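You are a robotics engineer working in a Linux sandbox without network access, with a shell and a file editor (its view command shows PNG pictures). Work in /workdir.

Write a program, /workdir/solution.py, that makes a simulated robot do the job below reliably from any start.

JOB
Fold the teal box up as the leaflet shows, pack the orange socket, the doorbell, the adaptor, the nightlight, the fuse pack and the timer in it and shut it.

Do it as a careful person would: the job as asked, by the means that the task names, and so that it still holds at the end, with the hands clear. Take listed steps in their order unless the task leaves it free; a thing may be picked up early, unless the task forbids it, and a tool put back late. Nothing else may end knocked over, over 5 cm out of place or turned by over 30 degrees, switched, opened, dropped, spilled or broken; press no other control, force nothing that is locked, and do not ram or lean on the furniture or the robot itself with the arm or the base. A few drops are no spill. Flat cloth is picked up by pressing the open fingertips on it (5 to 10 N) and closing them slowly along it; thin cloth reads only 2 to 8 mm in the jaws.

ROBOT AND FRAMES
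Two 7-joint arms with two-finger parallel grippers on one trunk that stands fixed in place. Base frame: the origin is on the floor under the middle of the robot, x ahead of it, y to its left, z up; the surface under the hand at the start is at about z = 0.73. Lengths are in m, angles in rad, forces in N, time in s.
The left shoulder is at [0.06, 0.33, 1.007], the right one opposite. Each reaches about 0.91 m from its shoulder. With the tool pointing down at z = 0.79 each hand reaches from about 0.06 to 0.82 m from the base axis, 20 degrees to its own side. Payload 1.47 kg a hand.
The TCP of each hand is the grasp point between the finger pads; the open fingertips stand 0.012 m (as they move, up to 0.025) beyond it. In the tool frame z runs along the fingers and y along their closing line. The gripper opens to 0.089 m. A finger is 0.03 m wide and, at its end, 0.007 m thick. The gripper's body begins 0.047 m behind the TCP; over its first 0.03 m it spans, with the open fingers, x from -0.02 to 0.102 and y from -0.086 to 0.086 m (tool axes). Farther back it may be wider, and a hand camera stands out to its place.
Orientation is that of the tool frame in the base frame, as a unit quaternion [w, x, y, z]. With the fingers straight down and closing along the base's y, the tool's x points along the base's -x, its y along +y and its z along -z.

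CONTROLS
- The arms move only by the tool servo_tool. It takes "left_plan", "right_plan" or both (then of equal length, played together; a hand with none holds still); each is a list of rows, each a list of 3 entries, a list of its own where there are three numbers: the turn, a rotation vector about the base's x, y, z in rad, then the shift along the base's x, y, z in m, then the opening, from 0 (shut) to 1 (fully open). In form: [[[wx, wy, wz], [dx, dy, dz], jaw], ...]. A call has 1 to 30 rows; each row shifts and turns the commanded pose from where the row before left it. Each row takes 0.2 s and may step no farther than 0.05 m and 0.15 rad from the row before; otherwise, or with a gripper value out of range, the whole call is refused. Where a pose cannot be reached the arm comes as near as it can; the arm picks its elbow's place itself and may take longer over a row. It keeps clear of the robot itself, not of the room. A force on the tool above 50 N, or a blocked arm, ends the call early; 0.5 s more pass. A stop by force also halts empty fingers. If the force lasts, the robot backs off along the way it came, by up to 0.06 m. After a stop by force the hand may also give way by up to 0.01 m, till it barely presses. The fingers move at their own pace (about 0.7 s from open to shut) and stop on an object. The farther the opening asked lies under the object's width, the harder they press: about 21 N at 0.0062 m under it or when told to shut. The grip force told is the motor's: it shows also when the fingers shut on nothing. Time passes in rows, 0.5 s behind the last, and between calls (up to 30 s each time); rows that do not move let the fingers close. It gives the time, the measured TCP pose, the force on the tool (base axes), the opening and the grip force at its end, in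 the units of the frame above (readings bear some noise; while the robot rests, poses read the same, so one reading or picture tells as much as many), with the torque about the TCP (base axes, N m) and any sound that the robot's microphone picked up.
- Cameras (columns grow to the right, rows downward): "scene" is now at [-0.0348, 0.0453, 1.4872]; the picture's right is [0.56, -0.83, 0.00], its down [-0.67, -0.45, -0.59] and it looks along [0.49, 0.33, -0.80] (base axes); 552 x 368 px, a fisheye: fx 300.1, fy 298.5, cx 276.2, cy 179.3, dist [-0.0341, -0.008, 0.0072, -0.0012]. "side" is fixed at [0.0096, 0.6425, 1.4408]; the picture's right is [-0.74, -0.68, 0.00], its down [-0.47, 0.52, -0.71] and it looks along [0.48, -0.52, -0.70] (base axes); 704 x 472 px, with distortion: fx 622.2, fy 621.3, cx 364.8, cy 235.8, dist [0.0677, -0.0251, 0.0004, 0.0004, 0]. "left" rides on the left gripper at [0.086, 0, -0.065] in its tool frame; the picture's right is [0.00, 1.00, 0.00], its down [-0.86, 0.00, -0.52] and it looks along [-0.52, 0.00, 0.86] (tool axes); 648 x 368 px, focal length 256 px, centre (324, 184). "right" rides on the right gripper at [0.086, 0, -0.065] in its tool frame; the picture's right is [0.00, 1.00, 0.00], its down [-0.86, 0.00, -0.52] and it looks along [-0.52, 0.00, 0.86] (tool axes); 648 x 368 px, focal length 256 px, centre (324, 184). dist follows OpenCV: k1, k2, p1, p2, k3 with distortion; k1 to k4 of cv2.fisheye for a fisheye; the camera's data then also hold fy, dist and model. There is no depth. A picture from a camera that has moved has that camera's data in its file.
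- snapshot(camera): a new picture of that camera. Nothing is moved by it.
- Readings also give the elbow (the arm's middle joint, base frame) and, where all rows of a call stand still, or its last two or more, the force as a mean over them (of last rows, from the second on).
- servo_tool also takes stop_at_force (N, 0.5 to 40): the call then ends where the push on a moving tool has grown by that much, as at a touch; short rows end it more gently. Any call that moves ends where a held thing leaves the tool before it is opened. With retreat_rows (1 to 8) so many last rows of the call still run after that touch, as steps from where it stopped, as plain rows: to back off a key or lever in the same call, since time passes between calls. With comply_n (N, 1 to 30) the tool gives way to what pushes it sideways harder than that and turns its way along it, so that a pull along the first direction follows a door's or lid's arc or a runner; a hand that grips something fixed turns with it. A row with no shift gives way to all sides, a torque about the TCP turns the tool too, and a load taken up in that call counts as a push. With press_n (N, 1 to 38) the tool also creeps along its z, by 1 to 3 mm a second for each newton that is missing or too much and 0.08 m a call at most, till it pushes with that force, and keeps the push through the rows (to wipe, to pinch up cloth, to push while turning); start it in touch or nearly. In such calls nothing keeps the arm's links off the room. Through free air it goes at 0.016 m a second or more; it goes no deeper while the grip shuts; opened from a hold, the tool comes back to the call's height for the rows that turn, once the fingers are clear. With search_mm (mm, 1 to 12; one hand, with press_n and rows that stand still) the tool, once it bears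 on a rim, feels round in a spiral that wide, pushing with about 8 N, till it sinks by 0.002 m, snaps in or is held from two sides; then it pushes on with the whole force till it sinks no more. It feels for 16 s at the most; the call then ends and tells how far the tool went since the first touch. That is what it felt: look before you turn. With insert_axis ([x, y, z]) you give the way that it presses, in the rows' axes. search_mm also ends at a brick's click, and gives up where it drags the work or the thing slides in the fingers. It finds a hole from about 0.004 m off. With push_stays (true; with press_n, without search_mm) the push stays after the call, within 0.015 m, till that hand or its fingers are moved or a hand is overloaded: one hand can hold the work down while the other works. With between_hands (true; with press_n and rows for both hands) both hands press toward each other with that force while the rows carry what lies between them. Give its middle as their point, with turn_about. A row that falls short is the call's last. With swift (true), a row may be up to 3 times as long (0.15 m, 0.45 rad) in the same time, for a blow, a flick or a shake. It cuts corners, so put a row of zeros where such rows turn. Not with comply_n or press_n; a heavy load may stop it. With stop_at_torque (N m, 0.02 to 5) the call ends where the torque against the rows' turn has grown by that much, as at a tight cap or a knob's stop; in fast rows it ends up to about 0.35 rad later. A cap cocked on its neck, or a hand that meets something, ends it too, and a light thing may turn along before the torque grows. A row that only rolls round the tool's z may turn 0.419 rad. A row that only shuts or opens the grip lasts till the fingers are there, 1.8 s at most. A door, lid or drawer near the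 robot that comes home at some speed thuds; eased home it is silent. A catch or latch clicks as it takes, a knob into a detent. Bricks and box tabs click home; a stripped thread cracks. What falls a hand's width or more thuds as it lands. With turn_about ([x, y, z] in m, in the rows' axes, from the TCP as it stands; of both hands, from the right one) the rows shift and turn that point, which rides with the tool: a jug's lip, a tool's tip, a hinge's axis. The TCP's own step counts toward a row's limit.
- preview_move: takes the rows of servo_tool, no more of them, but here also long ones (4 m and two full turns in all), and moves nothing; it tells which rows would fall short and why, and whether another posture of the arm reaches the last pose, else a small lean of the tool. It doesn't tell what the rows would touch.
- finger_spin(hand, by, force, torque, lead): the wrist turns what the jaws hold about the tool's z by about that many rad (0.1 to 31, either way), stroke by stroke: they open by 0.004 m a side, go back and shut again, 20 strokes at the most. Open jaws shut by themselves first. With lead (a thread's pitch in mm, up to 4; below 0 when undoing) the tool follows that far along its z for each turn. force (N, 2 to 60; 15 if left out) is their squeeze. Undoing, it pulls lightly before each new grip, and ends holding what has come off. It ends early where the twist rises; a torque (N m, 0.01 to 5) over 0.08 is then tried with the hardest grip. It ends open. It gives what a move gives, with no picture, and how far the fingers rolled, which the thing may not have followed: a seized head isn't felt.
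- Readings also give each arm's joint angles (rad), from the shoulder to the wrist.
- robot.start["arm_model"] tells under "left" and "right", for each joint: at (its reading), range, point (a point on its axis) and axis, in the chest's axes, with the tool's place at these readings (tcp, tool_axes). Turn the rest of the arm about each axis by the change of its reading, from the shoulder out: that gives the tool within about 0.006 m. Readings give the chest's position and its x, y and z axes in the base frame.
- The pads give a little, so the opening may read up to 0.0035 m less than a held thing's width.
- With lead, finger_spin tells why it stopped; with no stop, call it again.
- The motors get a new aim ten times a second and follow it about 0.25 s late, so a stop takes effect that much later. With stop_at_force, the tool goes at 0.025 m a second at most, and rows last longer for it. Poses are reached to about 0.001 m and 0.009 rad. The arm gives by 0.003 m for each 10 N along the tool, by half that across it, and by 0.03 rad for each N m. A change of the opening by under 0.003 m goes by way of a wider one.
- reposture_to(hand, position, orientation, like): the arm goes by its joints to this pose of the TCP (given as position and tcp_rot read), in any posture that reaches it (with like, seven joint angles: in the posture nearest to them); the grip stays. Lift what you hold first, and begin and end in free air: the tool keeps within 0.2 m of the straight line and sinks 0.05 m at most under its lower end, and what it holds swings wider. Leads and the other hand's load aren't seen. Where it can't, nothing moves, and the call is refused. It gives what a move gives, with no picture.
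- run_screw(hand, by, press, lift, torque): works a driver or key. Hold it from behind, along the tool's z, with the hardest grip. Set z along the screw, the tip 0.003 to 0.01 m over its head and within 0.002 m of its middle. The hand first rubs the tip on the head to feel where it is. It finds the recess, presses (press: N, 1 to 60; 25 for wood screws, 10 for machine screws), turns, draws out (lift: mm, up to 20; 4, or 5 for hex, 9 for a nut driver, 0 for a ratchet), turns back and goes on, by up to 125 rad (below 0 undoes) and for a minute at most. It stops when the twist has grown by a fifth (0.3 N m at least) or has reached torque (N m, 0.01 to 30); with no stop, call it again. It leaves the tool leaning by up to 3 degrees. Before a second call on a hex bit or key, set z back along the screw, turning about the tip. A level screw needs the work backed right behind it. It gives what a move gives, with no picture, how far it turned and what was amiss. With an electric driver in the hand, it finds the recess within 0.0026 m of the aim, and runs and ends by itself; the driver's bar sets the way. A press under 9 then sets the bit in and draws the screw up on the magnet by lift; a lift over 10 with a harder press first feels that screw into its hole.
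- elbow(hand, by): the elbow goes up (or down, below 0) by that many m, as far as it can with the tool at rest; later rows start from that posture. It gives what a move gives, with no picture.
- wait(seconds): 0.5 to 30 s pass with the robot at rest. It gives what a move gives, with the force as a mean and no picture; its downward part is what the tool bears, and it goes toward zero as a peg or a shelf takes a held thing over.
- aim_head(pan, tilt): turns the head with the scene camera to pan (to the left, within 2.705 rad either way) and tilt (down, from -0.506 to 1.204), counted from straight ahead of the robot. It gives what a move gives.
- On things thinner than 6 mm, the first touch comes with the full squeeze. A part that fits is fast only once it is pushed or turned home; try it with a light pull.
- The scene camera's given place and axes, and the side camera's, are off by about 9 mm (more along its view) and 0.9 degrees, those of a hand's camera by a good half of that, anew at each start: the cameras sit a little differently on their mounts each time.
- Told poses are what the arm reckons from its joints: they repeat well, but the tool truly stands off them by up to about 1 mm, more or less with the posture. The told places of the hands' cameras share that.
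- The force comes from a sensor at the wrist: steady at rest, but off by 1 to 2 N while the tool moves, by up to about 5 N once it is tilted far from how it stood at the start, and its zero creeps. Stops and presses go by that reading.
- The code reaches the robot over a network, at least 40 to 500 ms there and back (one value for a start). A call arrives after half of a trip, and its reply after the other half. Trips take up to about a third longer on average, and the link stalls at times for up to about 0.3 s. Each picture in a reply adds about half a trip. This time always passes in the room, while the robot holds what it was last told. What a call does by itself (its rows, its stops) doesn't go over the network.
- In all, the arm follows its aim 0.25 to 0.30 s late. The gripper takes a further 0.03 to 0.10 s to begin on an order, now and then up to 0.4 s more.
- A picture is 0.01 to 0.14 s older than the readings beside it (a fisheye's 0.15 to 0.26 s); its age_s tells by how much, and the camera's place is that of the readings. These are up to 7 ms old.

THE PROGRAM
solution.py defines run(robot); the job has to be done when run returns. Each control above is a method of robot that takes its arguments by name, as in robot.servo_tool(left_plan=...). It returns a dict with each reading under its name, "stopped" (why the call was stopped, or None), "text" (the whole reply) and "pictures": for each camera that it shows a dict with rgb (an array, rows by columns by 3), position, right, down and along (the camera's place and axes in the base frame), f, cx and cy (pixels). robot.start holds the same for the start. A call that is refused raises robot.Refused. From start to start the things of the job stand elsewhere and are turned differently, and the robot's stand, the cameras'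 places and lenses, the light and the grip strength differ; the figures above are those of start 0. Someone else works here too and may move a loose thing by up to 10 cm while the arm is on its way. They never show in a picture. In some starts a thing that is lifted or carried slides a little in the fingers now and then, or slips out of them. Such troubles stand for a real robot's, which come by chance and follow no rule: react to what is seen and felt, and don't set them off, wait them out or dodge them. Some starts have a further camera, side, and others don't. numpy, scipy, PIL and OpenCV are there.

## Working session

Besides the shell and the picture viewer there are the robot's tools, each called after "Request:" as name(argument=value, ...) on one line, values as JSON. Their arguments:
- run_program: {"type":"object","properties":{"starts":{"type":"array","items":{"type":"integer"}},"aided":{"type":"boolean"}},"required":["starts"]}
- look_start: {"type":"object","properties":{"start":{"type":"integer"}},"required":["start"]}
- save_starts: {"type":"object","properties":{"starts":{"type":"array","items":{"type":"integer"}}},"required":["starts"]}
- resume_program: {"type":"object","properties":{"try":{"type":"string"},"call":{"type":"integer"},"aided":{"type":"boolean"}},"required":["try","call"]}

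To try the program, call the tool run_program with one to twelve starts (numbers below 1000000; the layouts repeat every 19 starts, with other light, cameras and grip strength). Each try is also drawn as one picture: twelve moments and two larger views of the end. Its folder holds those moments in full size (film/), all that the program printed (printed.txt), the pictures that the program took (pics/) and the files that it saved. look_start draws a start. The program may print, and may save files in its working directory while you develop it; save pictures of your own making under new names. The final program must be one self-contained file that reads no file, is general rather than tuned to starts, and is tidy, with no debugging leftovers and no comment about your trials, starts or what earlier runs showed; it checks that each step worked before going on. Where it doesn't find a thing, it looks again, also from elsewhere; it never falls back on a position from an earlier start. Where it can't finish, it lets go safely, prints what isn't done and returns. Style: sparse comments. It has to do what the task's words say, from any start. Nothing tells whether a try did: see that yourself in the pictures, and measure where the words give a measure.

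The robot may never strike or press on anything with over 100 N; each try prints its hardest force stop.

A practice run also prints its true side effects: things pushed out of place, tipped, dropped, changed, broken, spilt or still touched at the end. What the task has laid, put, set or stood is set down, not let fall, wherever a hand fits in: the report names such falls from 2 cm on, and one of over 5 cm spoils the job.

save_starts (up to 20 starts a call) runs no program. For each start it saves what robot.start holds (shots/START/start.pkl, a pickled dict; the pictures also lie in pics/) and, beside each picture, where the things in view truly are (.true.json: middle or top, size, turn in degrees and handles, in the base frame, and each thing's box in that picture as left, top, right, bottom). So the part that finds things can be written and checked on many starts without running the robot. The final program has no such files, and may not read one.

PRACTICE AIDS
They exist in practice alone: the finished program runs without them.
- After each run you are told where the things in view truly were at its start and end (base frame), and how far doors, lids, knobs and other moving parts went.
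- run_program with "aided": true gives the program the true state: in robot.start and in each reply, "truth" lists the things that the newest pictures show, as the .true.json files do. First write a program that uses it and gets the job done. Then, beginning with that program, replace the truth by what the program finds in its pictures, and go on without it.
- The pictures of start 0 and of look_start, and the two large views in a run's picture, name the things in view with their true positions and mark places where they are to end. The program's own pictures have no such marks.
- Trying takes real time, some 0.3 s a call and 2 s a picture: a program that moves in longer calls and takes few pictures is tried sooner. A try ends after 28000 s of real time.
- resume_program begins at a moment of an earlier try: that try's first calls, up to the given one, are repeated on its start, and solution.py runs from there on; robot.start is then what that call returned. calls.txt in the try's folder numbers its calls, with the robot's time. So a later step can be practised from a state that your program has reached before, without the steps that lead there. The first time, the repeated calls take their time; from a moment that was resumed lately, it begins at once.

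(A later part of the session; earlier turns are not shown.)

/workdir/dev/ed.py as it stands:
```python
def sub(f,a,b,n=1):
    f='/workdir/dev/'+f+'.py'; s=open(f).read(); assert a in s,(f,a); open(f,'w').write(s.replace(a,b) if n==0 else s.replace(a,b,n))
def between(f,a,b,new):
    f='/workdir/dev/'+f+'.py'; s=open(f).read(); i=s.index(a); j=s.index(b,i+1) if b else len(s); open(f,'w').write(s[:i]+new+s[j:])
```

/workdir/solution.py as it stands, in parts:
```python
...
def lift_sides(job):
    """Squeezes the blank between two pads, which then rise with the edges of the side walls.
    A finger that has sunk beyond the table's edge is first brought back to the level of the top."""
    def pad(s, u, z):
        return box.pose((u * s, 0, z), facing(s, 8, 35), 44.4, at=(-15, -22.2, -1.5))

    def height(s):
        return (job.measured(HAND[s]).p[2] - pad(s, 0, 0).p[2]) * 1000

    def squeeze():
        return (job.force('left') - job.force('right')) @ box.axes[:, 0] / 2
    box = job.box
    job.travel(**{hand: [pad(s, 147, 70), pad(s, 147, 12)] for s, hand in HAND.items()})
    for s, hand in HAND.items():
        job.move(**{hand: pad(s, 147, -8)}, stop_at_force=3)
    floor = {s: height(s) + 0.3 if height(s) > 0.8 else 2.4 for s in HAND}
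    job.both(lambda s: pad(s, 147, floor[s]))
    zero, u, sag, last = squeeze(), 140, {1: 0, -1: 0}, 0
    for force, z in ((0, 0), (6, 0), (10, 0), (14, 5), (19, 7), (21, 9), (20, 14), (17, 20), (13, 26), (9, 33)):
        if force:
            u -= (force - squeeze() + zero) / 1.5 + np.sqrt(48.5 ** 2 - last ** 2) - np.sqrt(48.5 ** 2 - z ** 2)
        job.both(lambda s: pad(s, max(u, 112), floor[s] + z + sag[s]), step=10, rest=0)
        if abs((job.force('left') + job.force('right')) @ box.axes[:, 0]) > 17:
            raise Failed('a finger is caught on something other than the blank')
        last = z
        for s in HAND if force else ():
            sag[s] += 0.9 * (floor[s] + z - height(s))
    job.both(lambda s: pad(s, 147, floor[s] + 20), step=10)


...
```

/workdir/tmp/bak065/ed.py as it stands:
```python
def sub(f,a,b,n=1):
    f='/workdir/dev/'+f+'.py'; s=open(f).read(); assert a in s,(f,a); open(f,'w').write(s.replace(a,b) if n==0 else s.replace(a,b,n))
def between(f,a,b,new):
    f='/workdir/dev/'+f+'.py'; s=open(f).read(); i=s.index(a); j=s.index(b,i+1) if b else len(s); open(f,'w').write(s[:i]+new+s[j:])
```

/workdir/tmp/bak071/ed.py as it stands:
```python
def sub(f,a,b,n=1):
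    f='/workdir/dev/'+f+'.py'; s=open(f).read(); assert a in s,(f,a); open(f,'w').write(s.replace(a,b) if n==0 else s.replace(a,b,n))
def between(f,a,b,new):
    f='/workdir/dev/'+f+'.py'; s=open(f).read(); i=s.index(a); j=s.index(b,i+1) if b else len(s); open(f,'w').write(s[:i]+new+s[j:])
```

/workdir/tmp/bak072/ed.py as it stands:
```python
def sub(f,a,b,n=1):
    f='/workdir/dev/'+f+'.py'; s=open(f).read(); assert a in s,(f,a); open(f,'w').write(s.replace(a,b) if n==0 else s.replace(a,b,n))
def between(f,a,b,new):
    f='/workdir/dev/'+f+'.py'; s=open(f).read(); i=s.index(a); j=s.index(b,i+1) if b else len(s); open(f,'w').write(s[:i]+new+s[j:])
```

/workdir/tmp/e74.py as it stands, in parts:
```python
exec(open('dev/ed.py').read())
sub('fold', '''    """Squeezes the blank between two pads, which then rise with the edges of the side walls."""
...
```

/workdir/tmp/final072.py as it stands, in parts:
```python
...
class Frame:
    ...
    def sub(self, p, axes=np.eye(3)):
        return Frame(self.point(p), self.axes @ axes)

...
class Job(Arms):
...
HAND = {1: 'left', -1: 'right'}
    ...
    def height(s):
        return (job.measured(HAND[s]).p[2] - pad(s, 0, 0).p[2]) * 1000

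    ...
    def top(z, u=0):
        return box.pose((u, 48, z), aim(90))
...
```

```bash
cd /workdir && cat > tmp/e75.py <<'EOF'
exec(open('dev/ed.py').read())
sub('fold', '''    A finger that has sunk beyond the table's edge is first brought back to the level of the top."""
''', '''    The near finger may come down beyond the table's edge, so it is kept from sinking below the top."""
''')
sub('fold', '''    floor = {s: height(s) + 0.3 if height(s) > 0.8 else 2.4 for s in HAND}
''', '''    floor = {1: height(1) + 0.3, -1: max(height(-1) + 0.3, 2.3)}
''')
EOF
python3 tmp/e75.py && dev/final && diff tmp/final072.py solution.py; cp solution.py tmp/final076.py; mkdir -p tmp/bak076 && cp dev/*.py tmp/bak076/
```

```text
 1889 12138 97111 solution.py
1440c1440,1441
<     """Squeezes the blank between two pads, which then rise with the edges of the side walls."""
---
>     """Squeezes the blank between two pads, which then rise with the edges of the side walls.
>     The near finger may come down beyond the table's edge, so it is kept from sinking below the top."""
1453c1454
<     floor = {s: height(s) + 0.3 for s in HAND}
---
>     floor = {1: height(1) + 0.3, -1: max(height(-1) + 0.3, 2.3)}
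1459a1461,1462
>         if abs((job.force('left') + job.force('right')) @ box.axes[:, 0]) > 17:
>             raise Failed('a finger is caught on something other than the blank')
```

Request:
run_program(starts=[255,274,203,190,192,194,195,196,200,202,205,207])

```text
start 255: the program ran to its end; ended at 1010 s after 451 calls; force stops 0; side effects: none; picture: runs/076_start255/film.png
truly, at the start (base frame, m): teal box middle [0.486, -0.1, 0.731], turned -175.0 degrees; orange socket middle [0.351, 0.178, 0.74], turned -78.0 degrees; teal box inside top [0.486, -0.102, 0.733], turned -175.0 degrees; doorbell middle [0.588, 0.111, 0.74], turned -89.0 degrees; adaptor middle [0.427, 0.145, 0.74], turned 151.0 degrees; nightlight middle [0.709, 0.194, 0.74], turned -143.0 degrees; fuse pack middle [0.473, 0.288, 0.74], turned -175.0 degrees; timer middle [0.54, 0.338, 0.74], turned 21.0 degrees; teal box front wall middle [0.478, -0.002, 0.731], turned to -0.0 degrees (shut 90.0, open 0.0); teal box right side middle [0.371, -0.111, 0.731], turned to 0.0 degrees (shut 90.0, open 0.0); teal box wall top middle [0.475, 0.026, 0.731], turned to -0.0 degrees (shut 90.0, open 0.0); teal box right front ear middle [0.362, -0.011, 0.731], turned to -0.0 degrees (shut 90.0, open 0.0); teal box inner wall middle [0.473, 0.053, 0.731], turned to -0.0 degrees (shut 90.0, open 0.0); teal box back wall middle [0.495, -0.199, 0.731], turned to -0.0 degrees (shut 90.0, open 0.0); teal box left side middle [0.602, -0.09, 0.731], turned to 0.0 degrees (shut 90.0, open 0.0); teal box left front ear middle [0.593, 0.009, 0.731], turned to -0.0 degrees (shut 90.0, open 0.0)
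truly, at the end (base frame, m): teal box middle [0.374, 0.001, 0.731], turned -90.0 degrees; orange socket middle [0.424, -0.033, 0.743], turned 89.0 degrees; teal box inside top [0.375, 0.001, 0.733], turned -90.0 degrees; doorbell middle [0.331, -0.004, 0.743], turned -90.0 degrees; adaptor middle [0.366, -0.053, 0.743], turned 180.0 degrees; nightlight middle [0.424, 0.05, 0.743], turned 179.0 degrees; fuse pack middle [0.372, -0.004, 0.743], turned -90.0 degrees; teal box left lid wing middle [0.374, 0.089, 0.781], turned to 87.6 degrees (shut 90.0, open 0.0); teal box left side middle [0.374, 0.093, 0.756], turned to 89.6 degrees (shut 90.0, open 0.0); teal box lid middle [0.382, 0.001, 0.798], turned to 76.6 degrees (shut 90.0, open 0.0); teal box left front ear middle [0.303, 0.063, 0.756], turned to 89.6 degrees (shut 90.0, open 0.0); teal box left back ear middle [0.444, 0.065, 0.756], turned to 91.2 degrees (shut 90.0, open 0.0); teal box lid flap middle [0.312, 0.001, 0.795], turned to 95.9 degrees (shut 90.0, open 0.0); teal box right lid wing middle [0.374, -0.087, 0.781], turned to 87.2 degrees (shut 90.0, open 0.0); teal box wall top middle [0.303, 0.001, 0.781], turned to 84.1 degrees (shut 90.0, open 0.0); teal box inner wall middle [0.307, 0.001, 0.757], turned to 95.0 degrees (shut 90.0, open 0.0)
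truly, parts that move: teal box front wall turns from 90 (shut) to 0 (open) degrees: -0 at the start, -0 to 90.8 on the way, 89.4 at the end; teal box right side turns from 90 (shut) to 0 (open) degrees: 0 at the start, 0 to 137.3 on the way, 88.9 at the end; teal box wall top turns from 90 (shut) to 0 (open) degrees: -0 at the start, -0 to 97.4 on the way, 84.1 at the end; teal box right front ear turns from 90 (shut) to 0 (open) degrees: -0 at the start, -3.9 to 147.3 on the way, 89.6 at the end; teal box inner wall turns from 90 (shut) to 0 (open) degrees: -0 at the start, -0 to 108.7 on the way, 95 at the end; teal box back wall turns from 90 (shut) to 0 (open) degrees: -0 at the start, -0.3 to 90.4 on the way, 88.9 at the end; teal box left side turns from 90 (shut) to 0 (open) degrees: 0 at the start, 0 to 136.4 on the way, 89.6 at the end; teal box left front ear turns from 90 (shut) to 0 (open) degrees: -0 at the start, -2.6 to 146.1 on the way, 89.6 at the end
Trouble while trying to tuck the flap in: the left hand cannot reach its place
Stopped: the left hand cannot reach its place. Not done: tuck the flap in

start 274: the program ran to its end; ended at 1134 s after 464 calls; force stops 0; side effects: none; picture: runs/076_start274/film.png
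truly, at the start (base frame, m): teal box middle [0.486, -0.1, 0.731], turned -175.0 degrees; orange socket middle [0.351, 0.178, 0.74], turned -78.0 degrees; teal box inside top [0.486, -0.102, 0.733], turned -175.0 degrees; doorbell middle [0.588, 0.111, 0.74], turned -89.0 degrees; adaptor middle [0.427, 0.145, 0.74], turned 151.0 degrees; nightlight middle [0.709, 0.194, 0.74], turned -143.0 degrees; fuse pack middle [0.473, 0.288, 0.74], turned -175.0 degrees; timer middle [0.54, 0.338, 0.74], turned 21.0 degrees; teal box front wall middle [0.478, -0.002, 0.731], turned to -0.0 degrees (shut 90.0, open 0.0); teal box right side middle [0.371, -0.111, 0.731], turned to 0.0 degrees (shut 90.0, open 0.0); teal box wall top middle [0.475, 0.026, 0.731], turned to -0.0 degrees (shut 90.0, open 0.0); teal box right front ear middle [0.362, -0.011, 0.731], turned to -0.0 degrees (shut 90.0, open 0.0); teal box back wall middle [0.495, -0.199, 0.731], turned to -0.0 degrees (shut 90.0, open 0.0); teal box inner wall middle [0.473, 0.053, 0.731], turned to -0.0 degrees (shut 90.0, open 0.0); teal box right back ear middle [0.379, -0.208, 0.731], turned to 0.0 degrees (shut 90.0, open 0.0); teal box left side middle [0.602, -0.09, 0.731], turned to 0.0 degrees (shut 90.0, open 0.0)
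truly, at the end (base frame, m): teal box middle [0.373, 0.001, 0.731], turned -90.0 degrees; orange socket middle [0.423, -0.036, 0.743], turned 89.0 degrees; teal box inside top [0.374, 0.001, 0.733], turned -90.0 degrees; doorbell middle [0.332, -0.004, 0.743], turned -91.0 degrees; adaptor middle [0.368, -0.053, 0.743], turned 179.0 degrees; nightlight middle [0.424, 0.049, 0.743], turned 180.0 degrees; fuse pack middle [0.375, -0.002, 0.743], turned -90.0 degrees; timer middle [0.364, 0.052, 0.743], turned 0.0 degrees; teal box left lid wing middle [0.377, 0.089, 0.762], turned to 87.8 degrees (shut 90.0, open 0.0); teal box right lid wing middle [0.376, -0.087, 0.762], turned to 87.7 degrees (shut 90.0, open 0.0); teal box left side middle [0.373, 0.093, 0.756], turned to 89.6 degrees (shut 90.0, open 0.0); teal box right side middle [0.372, -0.091, 0.756], turned to 89.2 degrees (shut 90.0, open 0.0); teal box right back ear middle [0.443, -0.064, 0.756], turned to 89.5 degrees (shut 90.0, open 0.0); teal box left back ear middle [0.444, 0.065, 0.756], turned to 89.4 degrees (shut 90.0, open 0.0); teal box left front ear middle [0.302, 0.064, 0.756], turned to 89.6 degrees (shut 90.0, open 0.0); teal box right front ear middle [0.301, -0.061, 0.756], turned to 89.6 degrees (shut 90.0, open 0.0)
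truly, parts that move: teal box front wall turns from 90 (shut) to 0 (open) degrees: -0 at the start, -0 to 90.9 on the way, 89.4 at the end; teal box right side turns from 90 (shut) to 0 (open) degrees: 0 at the start, 0 to 137.1 on the way, 89.2 at the end; teal box wall top turns from 90 (shut) to 0 (open) degrees: -0 at the start, -0 to 97.6 on the way, 84.5 at the end; teal box right front ear turns from 90 (shut) to 0 (open) degrees: -0 at the start, -3.6 to 146.4 on the way, 89.6 at the end; teal box back wall turns from 90 (shut) to 0 (open) degrees: -0 at the start, -0.3 to 90.5 on the way, 87.4 at the end; teal box inner wall turns from 90 (shut) to 0 (open) degrees: -0 at the start, -0 to 109 on the way, 94.6 at the end; teal box right back ear turns from 90 (shut) to 0 (open) degrees: 0 at the start, -3.8 to 158.8 on the way, 89.5 at the end; teal box left side turns from 90 (shut) to 0 (open) degrees: 0 at the start, 0 to 135.5 on the way, 89.6 at the end
The box is folded, packed and shut.

start 203: the program ran to its end; ended at 1135 s after 496 calls; force stops 0; side effects: none; picture: runs/076_start203/film.png
truly, at the start (base frame, m): teal box middle [0.41, -0.159, 0.732], turned -157.0 degrees; orange socket middle [0.334, 0.068, 0.74], turned -52.0 degrees; teal box inside top [0.411, -0.16, 0.733], turned -157.0 degrees; doorbell middle [0.49, 0.074, 0.74], turned -61.0 degrees; adaptor middle [0.481, 0.16, 0.74], turned -17.0 degrees; nightlight middle [0.54, 0.254, 0.74], turned -79.0 degrees; fuse pack middle [0.382, 0.199, 0.74], turned 5.0 degrees; timer middle [0.576, 0.052, 0.74], turned 31.0 degrees; teal box back wall middle [0.448, -0.25, 0.732], turned to -0.1 degrees (shut 90.0, open 0.0); teal box left side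 middle [0.517, -0.114, 0.732], turned to -0.0 degrees (shut 90.0, open 0.0); teal box front wall middle [0.372, -0.068, 0.732], turned to -0.0 degrees (shut 90.0, open 0.0); teal box right side middle [0.303, -0.203, 0.732], turned to -0.0 degrees (shut 90.0, open 0.0); teal box left back ear middle [0.555, -0.205, 0.732], turned to -0.0 degrees (shut 90.0, open 0.0); teal box right back ear middle [0.341, -0.294, 0.732], turned to -0.0 degrees (shut 90.0, open 0.0); teal box wall top middle [0.361, -0.042, 0.732], turned to 0.0 degrees (shut 90.0, open 0.0); teal box left front ear middle [0.479, -0.022, 0.732], turned to -0.0 degrees (shut 90.0, open 0.0)
truly, at the end (base frame, m): teal box middle [0.334, 0.0, 0.731], turned -91.0 degrees; orange socket middle [0.384, -0.035, 0.743], turned 89.0 degrees; teal box inside top [0.336, 0.0, 0.733], turned -91.0 degrees; doorbell middle [0.291, -0.003, 0.743], turned -91.0 degrees; adaptor middle [0.327, -0.053, 0.743], turned 179.0 degrees; nightlight middle [0.386, 0.05, 0.743], turned 180.0 degrees; fuse pack middle [0.335, -0.003, 0.743], turned 89.0 degrees; timer middle [0.324, 0.051, 0.743], turned -1.0 degrees; teal box left lid wing middle [0.339, 0.087, 0.762], turned to 87.7 degrees (shut 90.0, open 0.0); teal box right lid wing middle [0.337, -0.088, 0.762], turned to 87.7 degrees (shut 90.0, open 0.0); teal box left side middle [0.335, 0.091, 0.756], turned to 89.3 degrees (shut 90.0, open 0.0); teal box right side middle [0.333, -0.092, 0.756], turned to 89.2 degrees (shut 90.0, open 0.0); teal box left back ear middle [0.406, 0.063, 0.756], turned to 89.4 degrees (shut 90.0, open 0.0); teal box right back ear middle [0.404, -0.066, 0.756], turned to 89.8 degrees (shut 90.0, open 0.0); teal box right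 front ear middle [0.262, -0.062, 0.756], turned to 89.6 degrees (shut 90.0, open 0.0); teal box left front ear middle [0.264, 0.063, 0.756], turned to 89.6 degrees (shut 90.0, open 0.0)
truly, parts that move: teal box back wall turns from 90 (shut) to 0 (open) degrees: -0.1 at the start, -0.6 to 90.5 on the way, 87.7 at the end; teal box left side turns from 90 (shut) to 0 (open) degrees: -0 at the start, -0 to 135.3 on the way, 89.3 at the end; teal box front wall turns from 90 (shut) to 0 (open) degrees: -0 at the start, -0 to 90.9 on the way, 89.4 at the end; teal box right side turns from 90 (shut) to 0 (open) degrees: -0 at the start, -0 to 137.2 on the way, 89.2 at the end; teal box left back ear turns from 90 (shut) to 0 (open) degrees: -0 at the start, -1.3 to 159.4 on the way, 89.4 at the end; teal box right back ear turns from 90 (shut) to 0 (open) degrees: -0 at the start, -3.9 to 164.4 on the way, 89.8 at the end; teal box wall top turns from 90 (shut) to 0 (open) degrees: 0 at the start, 0 to 97.4 on the way, 83.9 at the end; teal box left front ear turns from 90 (shut) to 0 (open) degrees: -0 at the start, -1.3 to 146 on the way, 89.6 at the end
The box is folded, packed and shut.

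start 190: the program ran to its end; ended at 1102 s after 483 calls; force stops 0; side effects: none; picture: runs/076_start190/film.png
truly, at the start (base frame, m): teal box middle [0.36, 0.038, 0.731], turned 174.0 degrees; orange socket middle [0.27, 0.306, 0.74], turned -83.0 degrees; teal box inside top [0.36, 0.037, 0.733], turned 174.0 degrees; doorbell middle [0.373, 0.267, 0.74], turned 12.0 degrees; adaptor middle [0.495, 0.377, 0.74], turned -111.0 degrees; nightlight middle [0.389, 0.363, 0.74], turned 30.0 degrees; fuse pack middle [0.614, 0.217, 0.74], turned 171.0 degrees; timer middle [0.523, 0.25, 0.74], turned 76.0 degrees; teal box left side middle [0.475, 0.026, 0.731], turned to 0.0 degrees (shut 90.0, open 0.0); box leaflet middle [0.658, -0.075, 0.863], turned -92.0 degrees; teal box left back ear middle [0.464, -0.072, 0.731], turned to 0.0 degrees (shut 90.0, open 0.0); teal box left front ear middle [0.486, 0.125, 0.731], turned to -0.0 degrees (shut 90.0, open 0.0); teal box back wall middle [0.349, -0.06, 0.731], turned to -0.0 degrees (shut 90.0, open 0.0); teal box front wall middle [0.371, 0.137, 0.731], turned to -0.0 degrees (shut 90.0, open 0.0); teal box wall top middle [0.374, 0.164, 0.731], turned to -0.0 degrees (shut 90.0, open 0.0); teal box inner wall middle [0.377, 0.192, 0.731], turned to -0.0 degrees (shut 90.0, open 0.0)
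truly, at the end (base frame, m): teal box middle [0.321, 0.001, 0.731], turned -91.0 degrees; orange socket middle [0.371, -0.035, 0.743], turned 88.0 degrees; teal box inside top [0.322, 0.001, 0.733], turned -91.0 degrees; doorbell middle [0.281, -0.002, 0.743], turned -91.0 degrees; adaptor middle [0.315, -0.051, 0.743], turned 179.0 degrees; nightlight middle [0.372, 0.05, 0.743], turned 179.0 degrees; fuse pack middle [0.325, -0.002, 0.743], turned 89.0 degrees; timer middle [0.313, 0.053, 0.743], turned -1.0 degrees; teal box right lid wing middle [0.323, -0.087, 0.762], turned to 87.7 degrees (shut 90.0, open 0.0); teal box left lid wing middle [0.326, 0.089, 0.762], turned to 87.8 degrees (shut 90.0, open 0.0); teal box right side middle [0.319, -0.091, 0.756], turned to 89.2 degrees (shut 90.0, open 0.0); teal box left side middle [0.322, 0.093, 0.756], turned to 89.4 degrees (shut 90.0, open 0.0); teal box left front ear middle [0.25, 0.064, 0.756], turned to 89.6 degrees (shut 90.0, open 0.0); teal box left back ear middle [0.392, 0.064, 0.756], turned to 90.0 degrees (shut 90.0, open 0.0); teal box right front ear middle [0.249, -0.061, 0.756], turned to 89.6 degrees (shut 90.0, open 0.0); teal box lid middle [0.328, 0.001, 0.781], turned to 92.3 degrees (shut 90.0, open 0.0)
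truly, parts that move: teal box left side turns from 90 (shut) to 0 (open) degrees: 0 at the start, 0 to 134.9 on the way, 89.4 at the end; teal box left back ear turns from 90 (shut) to 0 (open) degrees: 0 at the start, -0.8 to 159.8 on the way, 90 at the end; teal box left front ear turns from 90 (shut) to 0 (open) degrees: -0 at the start, -0.8 to 146.6 on the way, 89.6 at the end; teal box back wall turns from 90 (shut) to 0 (open) degrees: -0 at the start, -0.4 to 90.5 on the way, 87.5 at the end; teal box front wall turns from 90 (shut) to 0 (open) degrees: -0 at the start, -0 to 90.8 on the way, 89.4 at the end; teal box wall top turns from 90 (shut) to 0 (open) degrees: -0 at the start, -0 to 97.5 on the way, 84.2 at the end; teal box inner wall turns from 90 (shut) to 0 (open) degrees: -0 at the start, -0 to 109.7 on the way, 94.9 at the end; teal box left lid wing turns from 90 (shut) to 0 (open) degrees: 0 at the start, 0 to 107.1 on the way, 87.8 at the end
The box is folded, packed and shut.

start 192: the program ran to its end; ended at 1028 s after 476 calls; force stops 0; side effects: none; picture: runs/076_start192/film.png
truly, at the start (base frame, m): teal box middle [0.483, -0.193, 0.731], turned 179.0 degrees; orange socket middle [0.496, 0.066, 0.74], turned -170.0 degrees; teal box inside top [0.483, -0.195, 0.733], turned 179.0 degrees; doorbell middle [0.564, 0.179, 0.74], turned 115.0 degrees; adaptor middle [0.726, 0.12, 0.74], turned 20.0 degrees; nightlight middle [0.711, -0.037, 0.74], turned -155.0 degrees; fuse pack middle [0.386, 0.167, 0.74], turned 161.0 degrees; timer middle [0.611, 0.03, 0.74], turned -99.0 degrees; teal box right side middle [0.367, -0.191, 0.731], turned to 0.0 degrees (shut 90.0, open 0.0); teal box right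 back ear middle [0.365, -0.289, 0.731], turned to 0.0 degrees (shut 90.0, open 0.0); teal box back wall middle [0.481, -0.292, 0.731], turned to -0.0 degrees (shut 90.0, open 0.0); teal box right front ear middle [0.368, -0.091, 0.731], turned to -0.0 degrees (shut 90.0, open 0.0); teal box front wall middle [0.484, -0.094, 0.731], turned to -0.0 degrees (shut 90.0, open 0.0); teal box wall top middle [0.485, -0.066, 0.731], turned to -0.0 degrees (shut 90.0, open 0.0); teal box right lid wing middle [0.374, -0.387, 0.731], turned to 0.0 degrees (shut 90.0, open 0.0); teal box lid middle [0.48, -0.385, 0.731], turned to 0.0 degrees (shut 90.0, open 0.0)
truly, at the end (base frame, m): teal box middle [0.417, -0.001, 0.731], turned -90.0 degrees; orange socket middle [0.468, -0.036, 0.743], turned 89.0 degrees; teal box inside top [0.419, -0.001, 0.733], turned -90.0 degrees; doorbell middle [0.37, -0.006, 0.743], turned -91.0 degrees; adaptor middle [0.41, -0.057, 0.743], turned -180.0 degrees; nightlight middle [0.468, 0.047, 0.743], turned -180.0 degrees; fuse pack middle [0.417, -0.005, 0.743], turned -90.0 degrees; timer middle [0.406, 0.048, 0.743], turned 0.0 degrees; teal box right lid wing middle [0.421, -0.089, 0.761], turned to 87.8 degrees (shut 90.0, open 0.0); teal box left lid wing middle [0.422, 0.086, 0.761], turned to 87.8 degrees (shut 90.0, open 0.0); teal box right side middle [0.417, -0.093, 0.756], turned to 89.4 degrees (shut 90.0, open 0.0); teal box left side middle [0.417, 0.09, 0.756], turned to 89.4 degrees (shut 90.0, open 0.0); teal box right back ear middle [0.488, -0.066, 0.756], turned to 89.4 degrees (shut 90.0, open 0.0); teal box left back ear middle [0.488, 0.063, 0.756], turned to 89.4 degrees (shut 90.0, open 0.0); teal box right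 front ear middle [0.346, -0.064, 0.756], turned to 89.6 degrees (shut 90.0, open 0.0); teal box left front ear middle [0.346, 0.061, 0.756], turned to 89.6 degrees (shut 90.0, open 0.0)
truly, parts that move: teal box right side turns from 90 (shut) to 0 (open) degrees: 0 at the start, 0 to 137 on the way, 89.4 at the end; teal box right back ear turns from 90 (shut) to 0 (open) degrees: 0 at the start, -3.6 to 161.6 on the way, 89.4 at the end; teal box back wall turns from 90 (shut) to 0 (open) degrees: -0 at the start, -0.1 to 90.3 on the way, 87.4 at the end; teal box right front ear turns from 90 (shut) to 0 (open) degrees: -0 at the start, -3.5 to 145.5 on the way, 89.6 at the end; teal box front wall turns from 90 (shut) to 0 (open) degrees: -0 at the start, -0 to 91.1 on the way, 89.4 at the end; teal box wall top turns from 90 (shut) to 0 (open) degrees: -0 at the start, -0 to 98.1 on the way, 85.1 at the end; teal box right lid wing turns from 90 (shut) to 0 (open) degrees: 0 at the start, 0 to 107.4 on the way, 87.8 at the end; teal box lid turns from 90 (shut) to 0 (open) degrees: 0 at the start, -0.3 to 93.3 on the way, 93.3 at the end
The box is folded, packed and shut.

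start 194: the program ran to its end; ended at 1042 s after 488 calls; force stops 0; side effects: none; picture: runs/076_start194/film.png
truly, at the start (base frame, m): teal box middle [0.539, -0.127, 0.731], turned 147.0 degrees; orange socket middle [0.551, 0.262, 0.74], turned -50.0 degrees; teal box inside top [0.538, -0.128, 0.733], turned 147.0 degrees; doorbell middle [0.409, 0.042, 0.74], turned -148.0 degrees; adaptor middle [0.755, 0.212, 0.74], turned 138.0 degrees; nightlight middle [0.673, 0.072, 0.74], turned 28.0 degrees; fuse pack middle [0.562, 0.126, 0.74], turned -159.0 degrees; timer middle [0.472, 0.143, 0.74], turned 2.0 degrees; teal box back wall middle [0.484, -0.209, 0.731], turned to -0.0 degrees (shut 90.0, open 0.0); teal box left back ear middle [0.582, -0.273, 0.731], turned to 0.0 degrees (shut 90.0, open 0.0); teal box left side middle [0.636, -0.191, 0.731], turned to 0.0 degrees (shut 90.0, open 0.0); teal box lid middle [0.433, -0.288, 0.731], turned to -0.0 degrees (shut 90.0, open 0.0); teal box front wall middle [0.593, -0.044, 0.731], turned to -0.0 degrees (shut 90.0, open 0.0); teal box right back ear middle [0.388, -0.145, 0.731], turned to 0.0 degrees (shut 90.0, open 0.0); teal box right side middle [0.442, -0.063, 0.731], turned to 0.0 degrees (shut 90.0, open 0.0); teal box left lid wing middle [0.52, -0.348, 0.731], turned to 0.0 degrees (shut 90.0, open 0.0)
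truly, at the end (base frame, m): teal box middle [0.416, 0.0, 0.731], turned -91.0 degrees; orange socket middle [0.465, -0.037, 0.743], turned 89.0 degrees; teal box inside top [0.417, 0.0, 0.733], turned -91.0 degrees; doorbell middle [0.371, -0.005, 0.743], turned -90.0 degrees; adaptor middle [0.409, -0.053, 0.743], turned 180.0 degrees; nightlight middle [0.468, 0.048, 0.743], turned 179.0 degrees; fuse pack middle [0.416, -0.004, 0.743], turned -90.0 degrees; timer middle [0.406, 0.05, 0.743], turned 0.0 degrees; teal box left lid wing middle [0.421, 0.088, 0.762], turned to 87.7 degrees (shut 90.0, open 0.0); teal box right lid wing middle [0.419, -0.088, 0.762], turned to 87.7 degrees (shut 90.0, open 0.0); teal box left side middle [0.417, 0.092, 0.756], turned to 89.2 degrees (shut 90.0, open 0.0); teal box right side middle [0.415, -0.092, 0.756], turned to 89.2 degrees (shut 90.0, open 0.0); teal box left back ear middle [0.487, 0.064, 0.756], turned to 89.4 degrees (shut 90.0, open 0.0); teal box right back ear middle [0.486, -0.065, 0.756], turned to 90.2 degrees (shut 90.0, open 0.0); teal box left front ear middle [0.346, 0.064, 0.756], turned to 89.6 degrees (shut 90.0, open 0.0); teal box right front ear middle [0.344, -0.062, 0.756], turned to 89.6 degrees (shut 90.0, open 0.0)
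truly, parts that move: teal box back wall turns from 90 (shut) to 0 (open) degrees: -0 at the start, -0.3 to 88.9 on the way, 87.8 at the end; teal box left back ear turns from 90 (shut) to 0 (open) degrees: 0 at the start, -2.3 to 161.2 on the way, 89.4 at the end; teal box left side turns from 90 (shut) to 0 (open) degrees: 0 at the start, 0 to 136.1 on the way, 89.2 at the end; teal box lid turns from 90 (shut) to 0 (open) degrees: -0 at the start, -0.3 to 92.3 on the way, 92.3 at the end; teal box front wall turns from 90 (shut) to 0 (open) degrees: -0 at the start, -0 to 90.8 on the way, 89.4 at the end; teal box right back ear turns from 90 (shut) to 0 (open) degrees: 0 at the start, -2.9 to 161.1 on the way, 90.2 at the end; teal box right side turns from 90 (shut) to 0 (open) degrees: 0 at the start, 0 to 136.5 on the way, 89.2 at the end; teal box left lid wing turns from 90 (shut) to 0 (open) degrees: 0 at the start, 0 to 107.8 on the way, 87.7 at the end
The box is folded, packed and shut.

start 195: the program ran to its end; ended at 1078 s after 494 calls; force stops 0; side effects: none; picture: runs/076_start195/film.png
truly, at the start (base frame, m): teal box middle [0.459, -0.228, 0.731], turned -148.0 degrees; orange socket middle [0.62, 0.209, 0.74], turned 11.0 degrees; teal box inside top [0.459, -0.229, 0.733], turned -148.0 degrees; doorbell middle [0.399, 0.097, 0.74], turned -127.0 degrees; adaptor middle [0.619, 0.09, 0.74], turned 102.0 degrees; nightlight middle [0.35, -0.038, 0.74], turned -87.0 degrees; fuse pack middle [0.483, 0.017, 0.74], turned -74.0 degrees; timer middle [0.612, 0.003, 0.74], turned 32.0 degrees; teal box back wall middle [0.511, -0.312, 0.731], turned to -0.0 degrees (shut 90.0, open 0.0); teal box lid middle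 [0.561, -0.391, 0.731], turned to 0.0 degrees (shut 90.0, open 0.0); teal box left back ear middle [0.609, -0.25, 0.731], turned to 0.0 degrees (shut 90.0, open 0.0); teal box left lid wing middle [0.652, -0.337, 0.731], turned to 0.0 degrees (shut 90.0, open 0.0); teal box left side middle [0.557, -0.166, 0.731], turned to 0.0 degrees (shut 90.0, open 0.0); teal box lid flap middle [0.608, -0.466, 0.731], turned to 0.0 degrees (shut 90.0, open 0.0); teal box right lid wing middle [0.473, -0.45, 0.731], turned to 0.0 degrees (shut 90.0, open 0.0); teal box right back ear middle [0.413, -0.373, 0.731], turned to 0.0 degrees (shut 90.0, open 0.0)
truly, at the end (base frame, m): teal box middle [0.377, 0.0, 0.731], turned -90.0 degrees; orange socket middle [0.428, -0.037, 0.743], turned 89.0 degrees; teal box inside top [0.379, 0.0, 0.733], turned -90.0 degrees; doorbell middle [0.333, -0.006, 0.743], turned -90.0 degrees; adaptor middle [0.371, -0.054, 0.743], turned 179.0 degrees; nightlight middle [0.428, 0.048, 0.743], turned -180.0 degrees; fuse pack middle [0.378, -0.003, 0.743], turned -90.0 degrees; timer middle [0.366, 0.05, 0.743], turned 0.0 degrees; teal box left lid wing middle [0.38, 0.088, 0.762], turned to 87.7 degrees (shut 90.0, open 0.0); teal box right lid wing middle [0.38, -0.088, 0.762], turned to 87.7 degrees (shut 90.0, open 0.0); teal box left side middle [0.377, 0.092, 0.756], turned to 89.2 degrees (shut 90.0, open 0.0); teal box right side middle [0.377, -0.092, 0.756], turned to 89.2 degrees (shut 90.0, open 0.0); teal box left back ear middle [0.448, 0.064, 0.756], turned to 89.9 degrees (shut 90.0, open 0.0); teal box left front ear middle [0.306, 0.063, 0.756], turned to 89.6 degrees (shut 90.0, open 0.0); teal box right front ear middle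 [0.306, -0.063, 0.756], turned to 89.6 degrees (shut 90.0, open 0.0); teal box lid middle [0.383, 0.0, 0.78], turned to 91.3 degrees (shut 90.0, open 0.0)
truly, parts that move: teal box back wall turns from 90 (shut) to 0 (open) degrees: -0 at the start, -0.5 to 90.5 on the way, 88.8 at the end; teal box lid turns from 90 (shut) to 0 (open) degrees: 0 at the start, -0.3 to 91.3 on the way, 91.3 at the end; teal box left back ear turns from 90 (shut) to 0 (open) degrees: 0 at the start, -0.7 to 158.4 on the way, 89.9 at the end; teal box left lid wing turns from 90 (shut) to 0 (open) degrees: 0 at the start, 0 to 107.8 on the way, 87.7 at the end; teal box left side turns from 90 (shut) to 0 (open) degrees: 0 at the start, 0 to 134.8 on the way, 89.2 at the end; teal box lid flap turns from 90 (shut) to 0 (open) degrees: 0 at the start, 0 to 116.2 on the way, 88.6 at the end; teal box right lid wing turns from 90 (shut) to 0 (open) degrees: 0 at the start, -0.3 to 108 on the way, 87.7 at the end; teal box right back ear turns from 90 (shut) to 0 (open) degrees: 0 at the start, -4.4 to 161.8 on the way, 90 at the end
The box is folded, packed and shut.

start 196: the program ran to its end; ended at 1121 s after 496 calls; force stops 0; side effects: none; picture: runs/076_start196/film.png
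truly, at the start (base frame, m): teal box middle [0.382, -0.167, 0.731], turned 179.0 degrees; orange socket middle [0.26, 0.193, 0.74], turned -70.0 degrees; teal box inside top [0.382, -0.169, 0.733], turned 179.0 degrees; doorbell middle [0.545, 0.19, 0.74], turned 46.0 degrees; adaptor middle [0.508, 0.034, 0.74], turned 57.0 degrees; nightlight middle [0.356, 0.257, 0.74], turned 153.0 degrees; fuse pack middle [0.456, 0.155, 0.74], turned -68.0 degrees; timer middle [0.368, 0.155, 0.74], turned 133.0 degrees; box leaflet middle [0.714, -0.131, 0.863], turned -105.0 degrees; teal box left side middle [0.499, -0.17, 0.731], turned to 0.0 degrees (shut 90.0, open 0.0); teal box left back ear middle [0.496, -0.268, 0.731], turned to 0.0 degrees (shut 90.0, open 0.0); teal box left front ear middle [0.501, -0.07, 0.731], turned to -0.0 degrees (shut 90.0, open 0.0); teal box left lid wing middle [0.483, -0.365, 0.731], turned to 0.0 degrees (shut 90.0, open 0.0); teal box back wall middle [0.38, -0.266, 0.731], turned to -0.0 degrees (shut 90.0, open 0.0); teal box front wall middle [0.385, -0.068, 0.731], turned to -0.0 degrees (shut 90.0, open 0.0); teal box wall top middle [0.386, -0.04, 0.731], turned to -0.0 degrees (shut 90.0, open 0.0)
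truly, at the end (base frame, m): teal box middle [0.371, 0.002, 0.731], turned -90.0 degrees; orange socket middle [0.422, -0.034, 0.743], turned -91.0 degrees; teal box inside top [0.373, 0.002, 0.733], turned -90.0 degrees; adaptor middle [0.365, -0.052, 0.743], turned -180.0 degrees; nightlight middle [0.423, 0.049, 0.743], turned 180.0 degrees; fuse pack middle [0.374, 0.0, 0.743], turned 89.0 degrees; timer middle [0.362, 0.054, 0.743], turned 0.0 degrees; teal box right lid wing middle [0.375, -0.086, 0.762], turned to 87.7 degrees (shut 90.0, open 0.0); teal box left lid wing middle [0.375, 0.09, 0.762], turned to 87.8 degrees (shut 90.0, open 0.0); teal box right side middle [0.371, -0.09, 0.756], turned to 89.2 degrees (shut 90.0, open 0.0); teal box left side middle [0.372, 0.094, 0.756], turned to 89.5 degrees (shut 90.0, open 0.0); teal box right back ear middle [0.442, -0.063, 0.756], turned to 89.9 degrees (shut 90.0, open 0.0); teal box left back ear middle [0.442, 0.066, 0.756], turned to 89.8 degrees (shut 90.0, open 0.0); teal box right front ear middle [0.3, -0.06, 0.756], turned to 89.6 degrees (shut 90.0, open 0.0); teal box left front ear middle [0.301, 0.065, 0.756], turned to 89.6 degrees (shut 90.0, open 0.0); teal box lid middle [0.378, 0.002, 0.78], turned to 92.1 degrees (shut 90.0, open 0.0)
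truly, parts that move: teal box left side turns from 90 (shut) to 0 (open) degrees: 0 at the start, 0 to 134.3 on the way, 89.5 at the end; teal box left back ear turns from 90 (shut) to 0 (open) degrees: 0 at the start, -0.1 to 161.7 on the way, 89.8 at the end; teal box left front ear turns from 90 (shut) to 0 (open) degrees: -0 at the start, -0.1 to 145.6 on the way, 89.6 at the end; teal box left lid wing turns from 90 (shut) to 0 (open) degrees: 0 at the start, 0 to 107.9 on the way, 87.8 at the end; teal box back wall turns from 90 (shut) to 0 (open) degrees: -0 at the start, -0.3 to 90.2 on the way, 87.9 at the end; teal box front wall turns from 90 (shut) to 0 (open) degrees: -0 at the start, -0 to 90.9 on the way, 89.4 at the end; teal box wall top turns from 90 (shut) to 0 (open) degrees: -0 at the start, -0 to 97.6 on the way, 84.3 at the end; teal box right side turns from 90 (shut) to 0 (open) degrees: 0 at the start, 0 to 138.1 on the way, 89.2 at the end
The box is folded, packed and shut.

start 200: the program ran to its end; ended at 1088 s after 464 calls; force stops 0; side effects: none; picture: runs/076_start200/film.png
truly, at the start (base frame, m): teal box middle [0.503, -0.128, 0.731], turned 173.0 degrees; orange socket middle [0.591, 0.26, 0.74], turned -87.0 degrees; teal box inside top [0.503, -0.129, 0.733], turned 173.0 degrees; doorbell middle [0.399, 0.191, 0.74], turned -49.0 degrees; adaptor middle [0.675, 0.129, 0.74], turned -55.0 degrees; nightlight middle [0.5, 0.157, 0.74], turned 149.0 degrees; fuse pack middle [0.524, 0.28, 0.74], turned 18.0 degrees; timer middle [0.578, 0.112, 0.74], turned -17.0 degrees; teal box front wall middle [0.514, -0.03, 0.731], turned to -0.0 degrees (shut 90.0, open 0.0); teal box wall top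 middle [0.518, -0.002, 0.731], turned to -0.0 degrees (shut 90.0, open 0.0); teal box inner wall middle [0.521, 0.025, 0.731], turned to -0.0 degrees (shut 90.0, open 0.0); teal box right side middle [0.388, -0.114, 0.731], turned to 0.0 degrees (shut 90.0, open 0.0); teal box left side middle [0.618, -0.141, 0.731], turned to 0.0 degrees (shut 90.0, open 0.0); teal box right front ear middle [0.399, -0.015, 0.731], turned to -0.0 degrees (shut 90.0, open 0.0); teal box left front ear middle [0.63, -0.042, 0.731], turned to -0.0 degrees (shut 90.0, open 0.0); teal box back wall middle [0.492, -0.226, 0.731], turned to -0.0 degrees (shut 90.0, open 0.0)
truly, at the end (base frame, m): teal box middle [0.374, 0.0, 0.731], turned -91.0 degrees; orange socket middle [0.423, -0.036, 0.743], turned 88.0 degrees; teal box inside top [0.376, 0.0, 0.733], turned -91.0 degrees; doorbell middle [0.332, -0.003, 0.743], turned -91.0 degrees; adaptor middle [0.366, -0.055, 0.743], turned 179.0 degrees; nightlight middle [0.426, 0.048, 0.743], turned 179.0 degrees; fuse pack middle [0.374, -0.004, 0.743], turned 88.0 degrees; timer middle [0.364, 0.05, 0.743], turned -1.0 degrees; teal box left lid wing middle [0.38, 0.088, 0.762], turned to 87.7 degrees (shut 90.0, open 0.0); teal box right lid wing middle [0.376, -0.088, 0.762], turned to 87.7 degrees (shut 90.0, open 0.0); teal box left side middle [0.376, 0.092, 0.756], turned to 89.3 degrees (shut 90.0, open 0.0); teal box right side middle [0.372, -0.092, 0.756], turned to 89.3 degrees (shut 90.0, open 0.0); teal box left back ear middle [0.447, 0.063, 0.756], turned to 89.4 degrees (shut 90.0, open 0.0); teal box right back ear middle [0.444, -0.066, 0.756], turned to 89.5 degrees (shut 90.0, open 0.0); teal box right front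 ear middle [0.302, -0.061, 0.756], turned to 89.6 degrees (shut 90.0, open 0.0); teal box left front ear middle [0.305, 0.064, 0.756], turned to 89.6 degrees (shut 90.0, open 0.0)
truly, parts that move: teal box front wall turns from 90 (shut) to 0 (open) degrees: -0 at the start, -0 to 91 on the way, 89.4 at the end; teal box wall top turns from 90 (shut) to 0 (open) degrees: -0 at the start, -0 to 98 on the way, 84.3 at the end; teal box inner wall turns from 90 (shut) to 0 (open) degrees: -0 at the start, -0 to 108.7 on the way, 94.8 at the end; teal box right side turns from 90 (shut) to 0 (open) degrees: 0 at the start, 0 to 136.8 on the way, 89.3 at the end; teal box left side turns from 90 (shut) to 0 (open) degrees: 0 at the start, 0 to 135.3 on the way, 89.3 at the end; teal box right front ear turns from 90 (shut) to 0 (open) degrees: -0 at the start, -3.1 to 146.5 on the way, 89.6 at the end; teal box left front ear turns from 90 (shut) to 0 (open) degrees: -0 at the start, -1.2 to 146.5 on the way, 89.6 at the end; teal box back wall turns from 90 (shut) to 0 (open) degrees: -0 at the start, -0.3 to 90.5 on the way, 87.4 at the end
The box is folded, packed and shut.

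start 202: the program ran to its end; ended at 1036 s after 435 calls; force stops 0; side effects: none; picture: runs/076_start202/film.png
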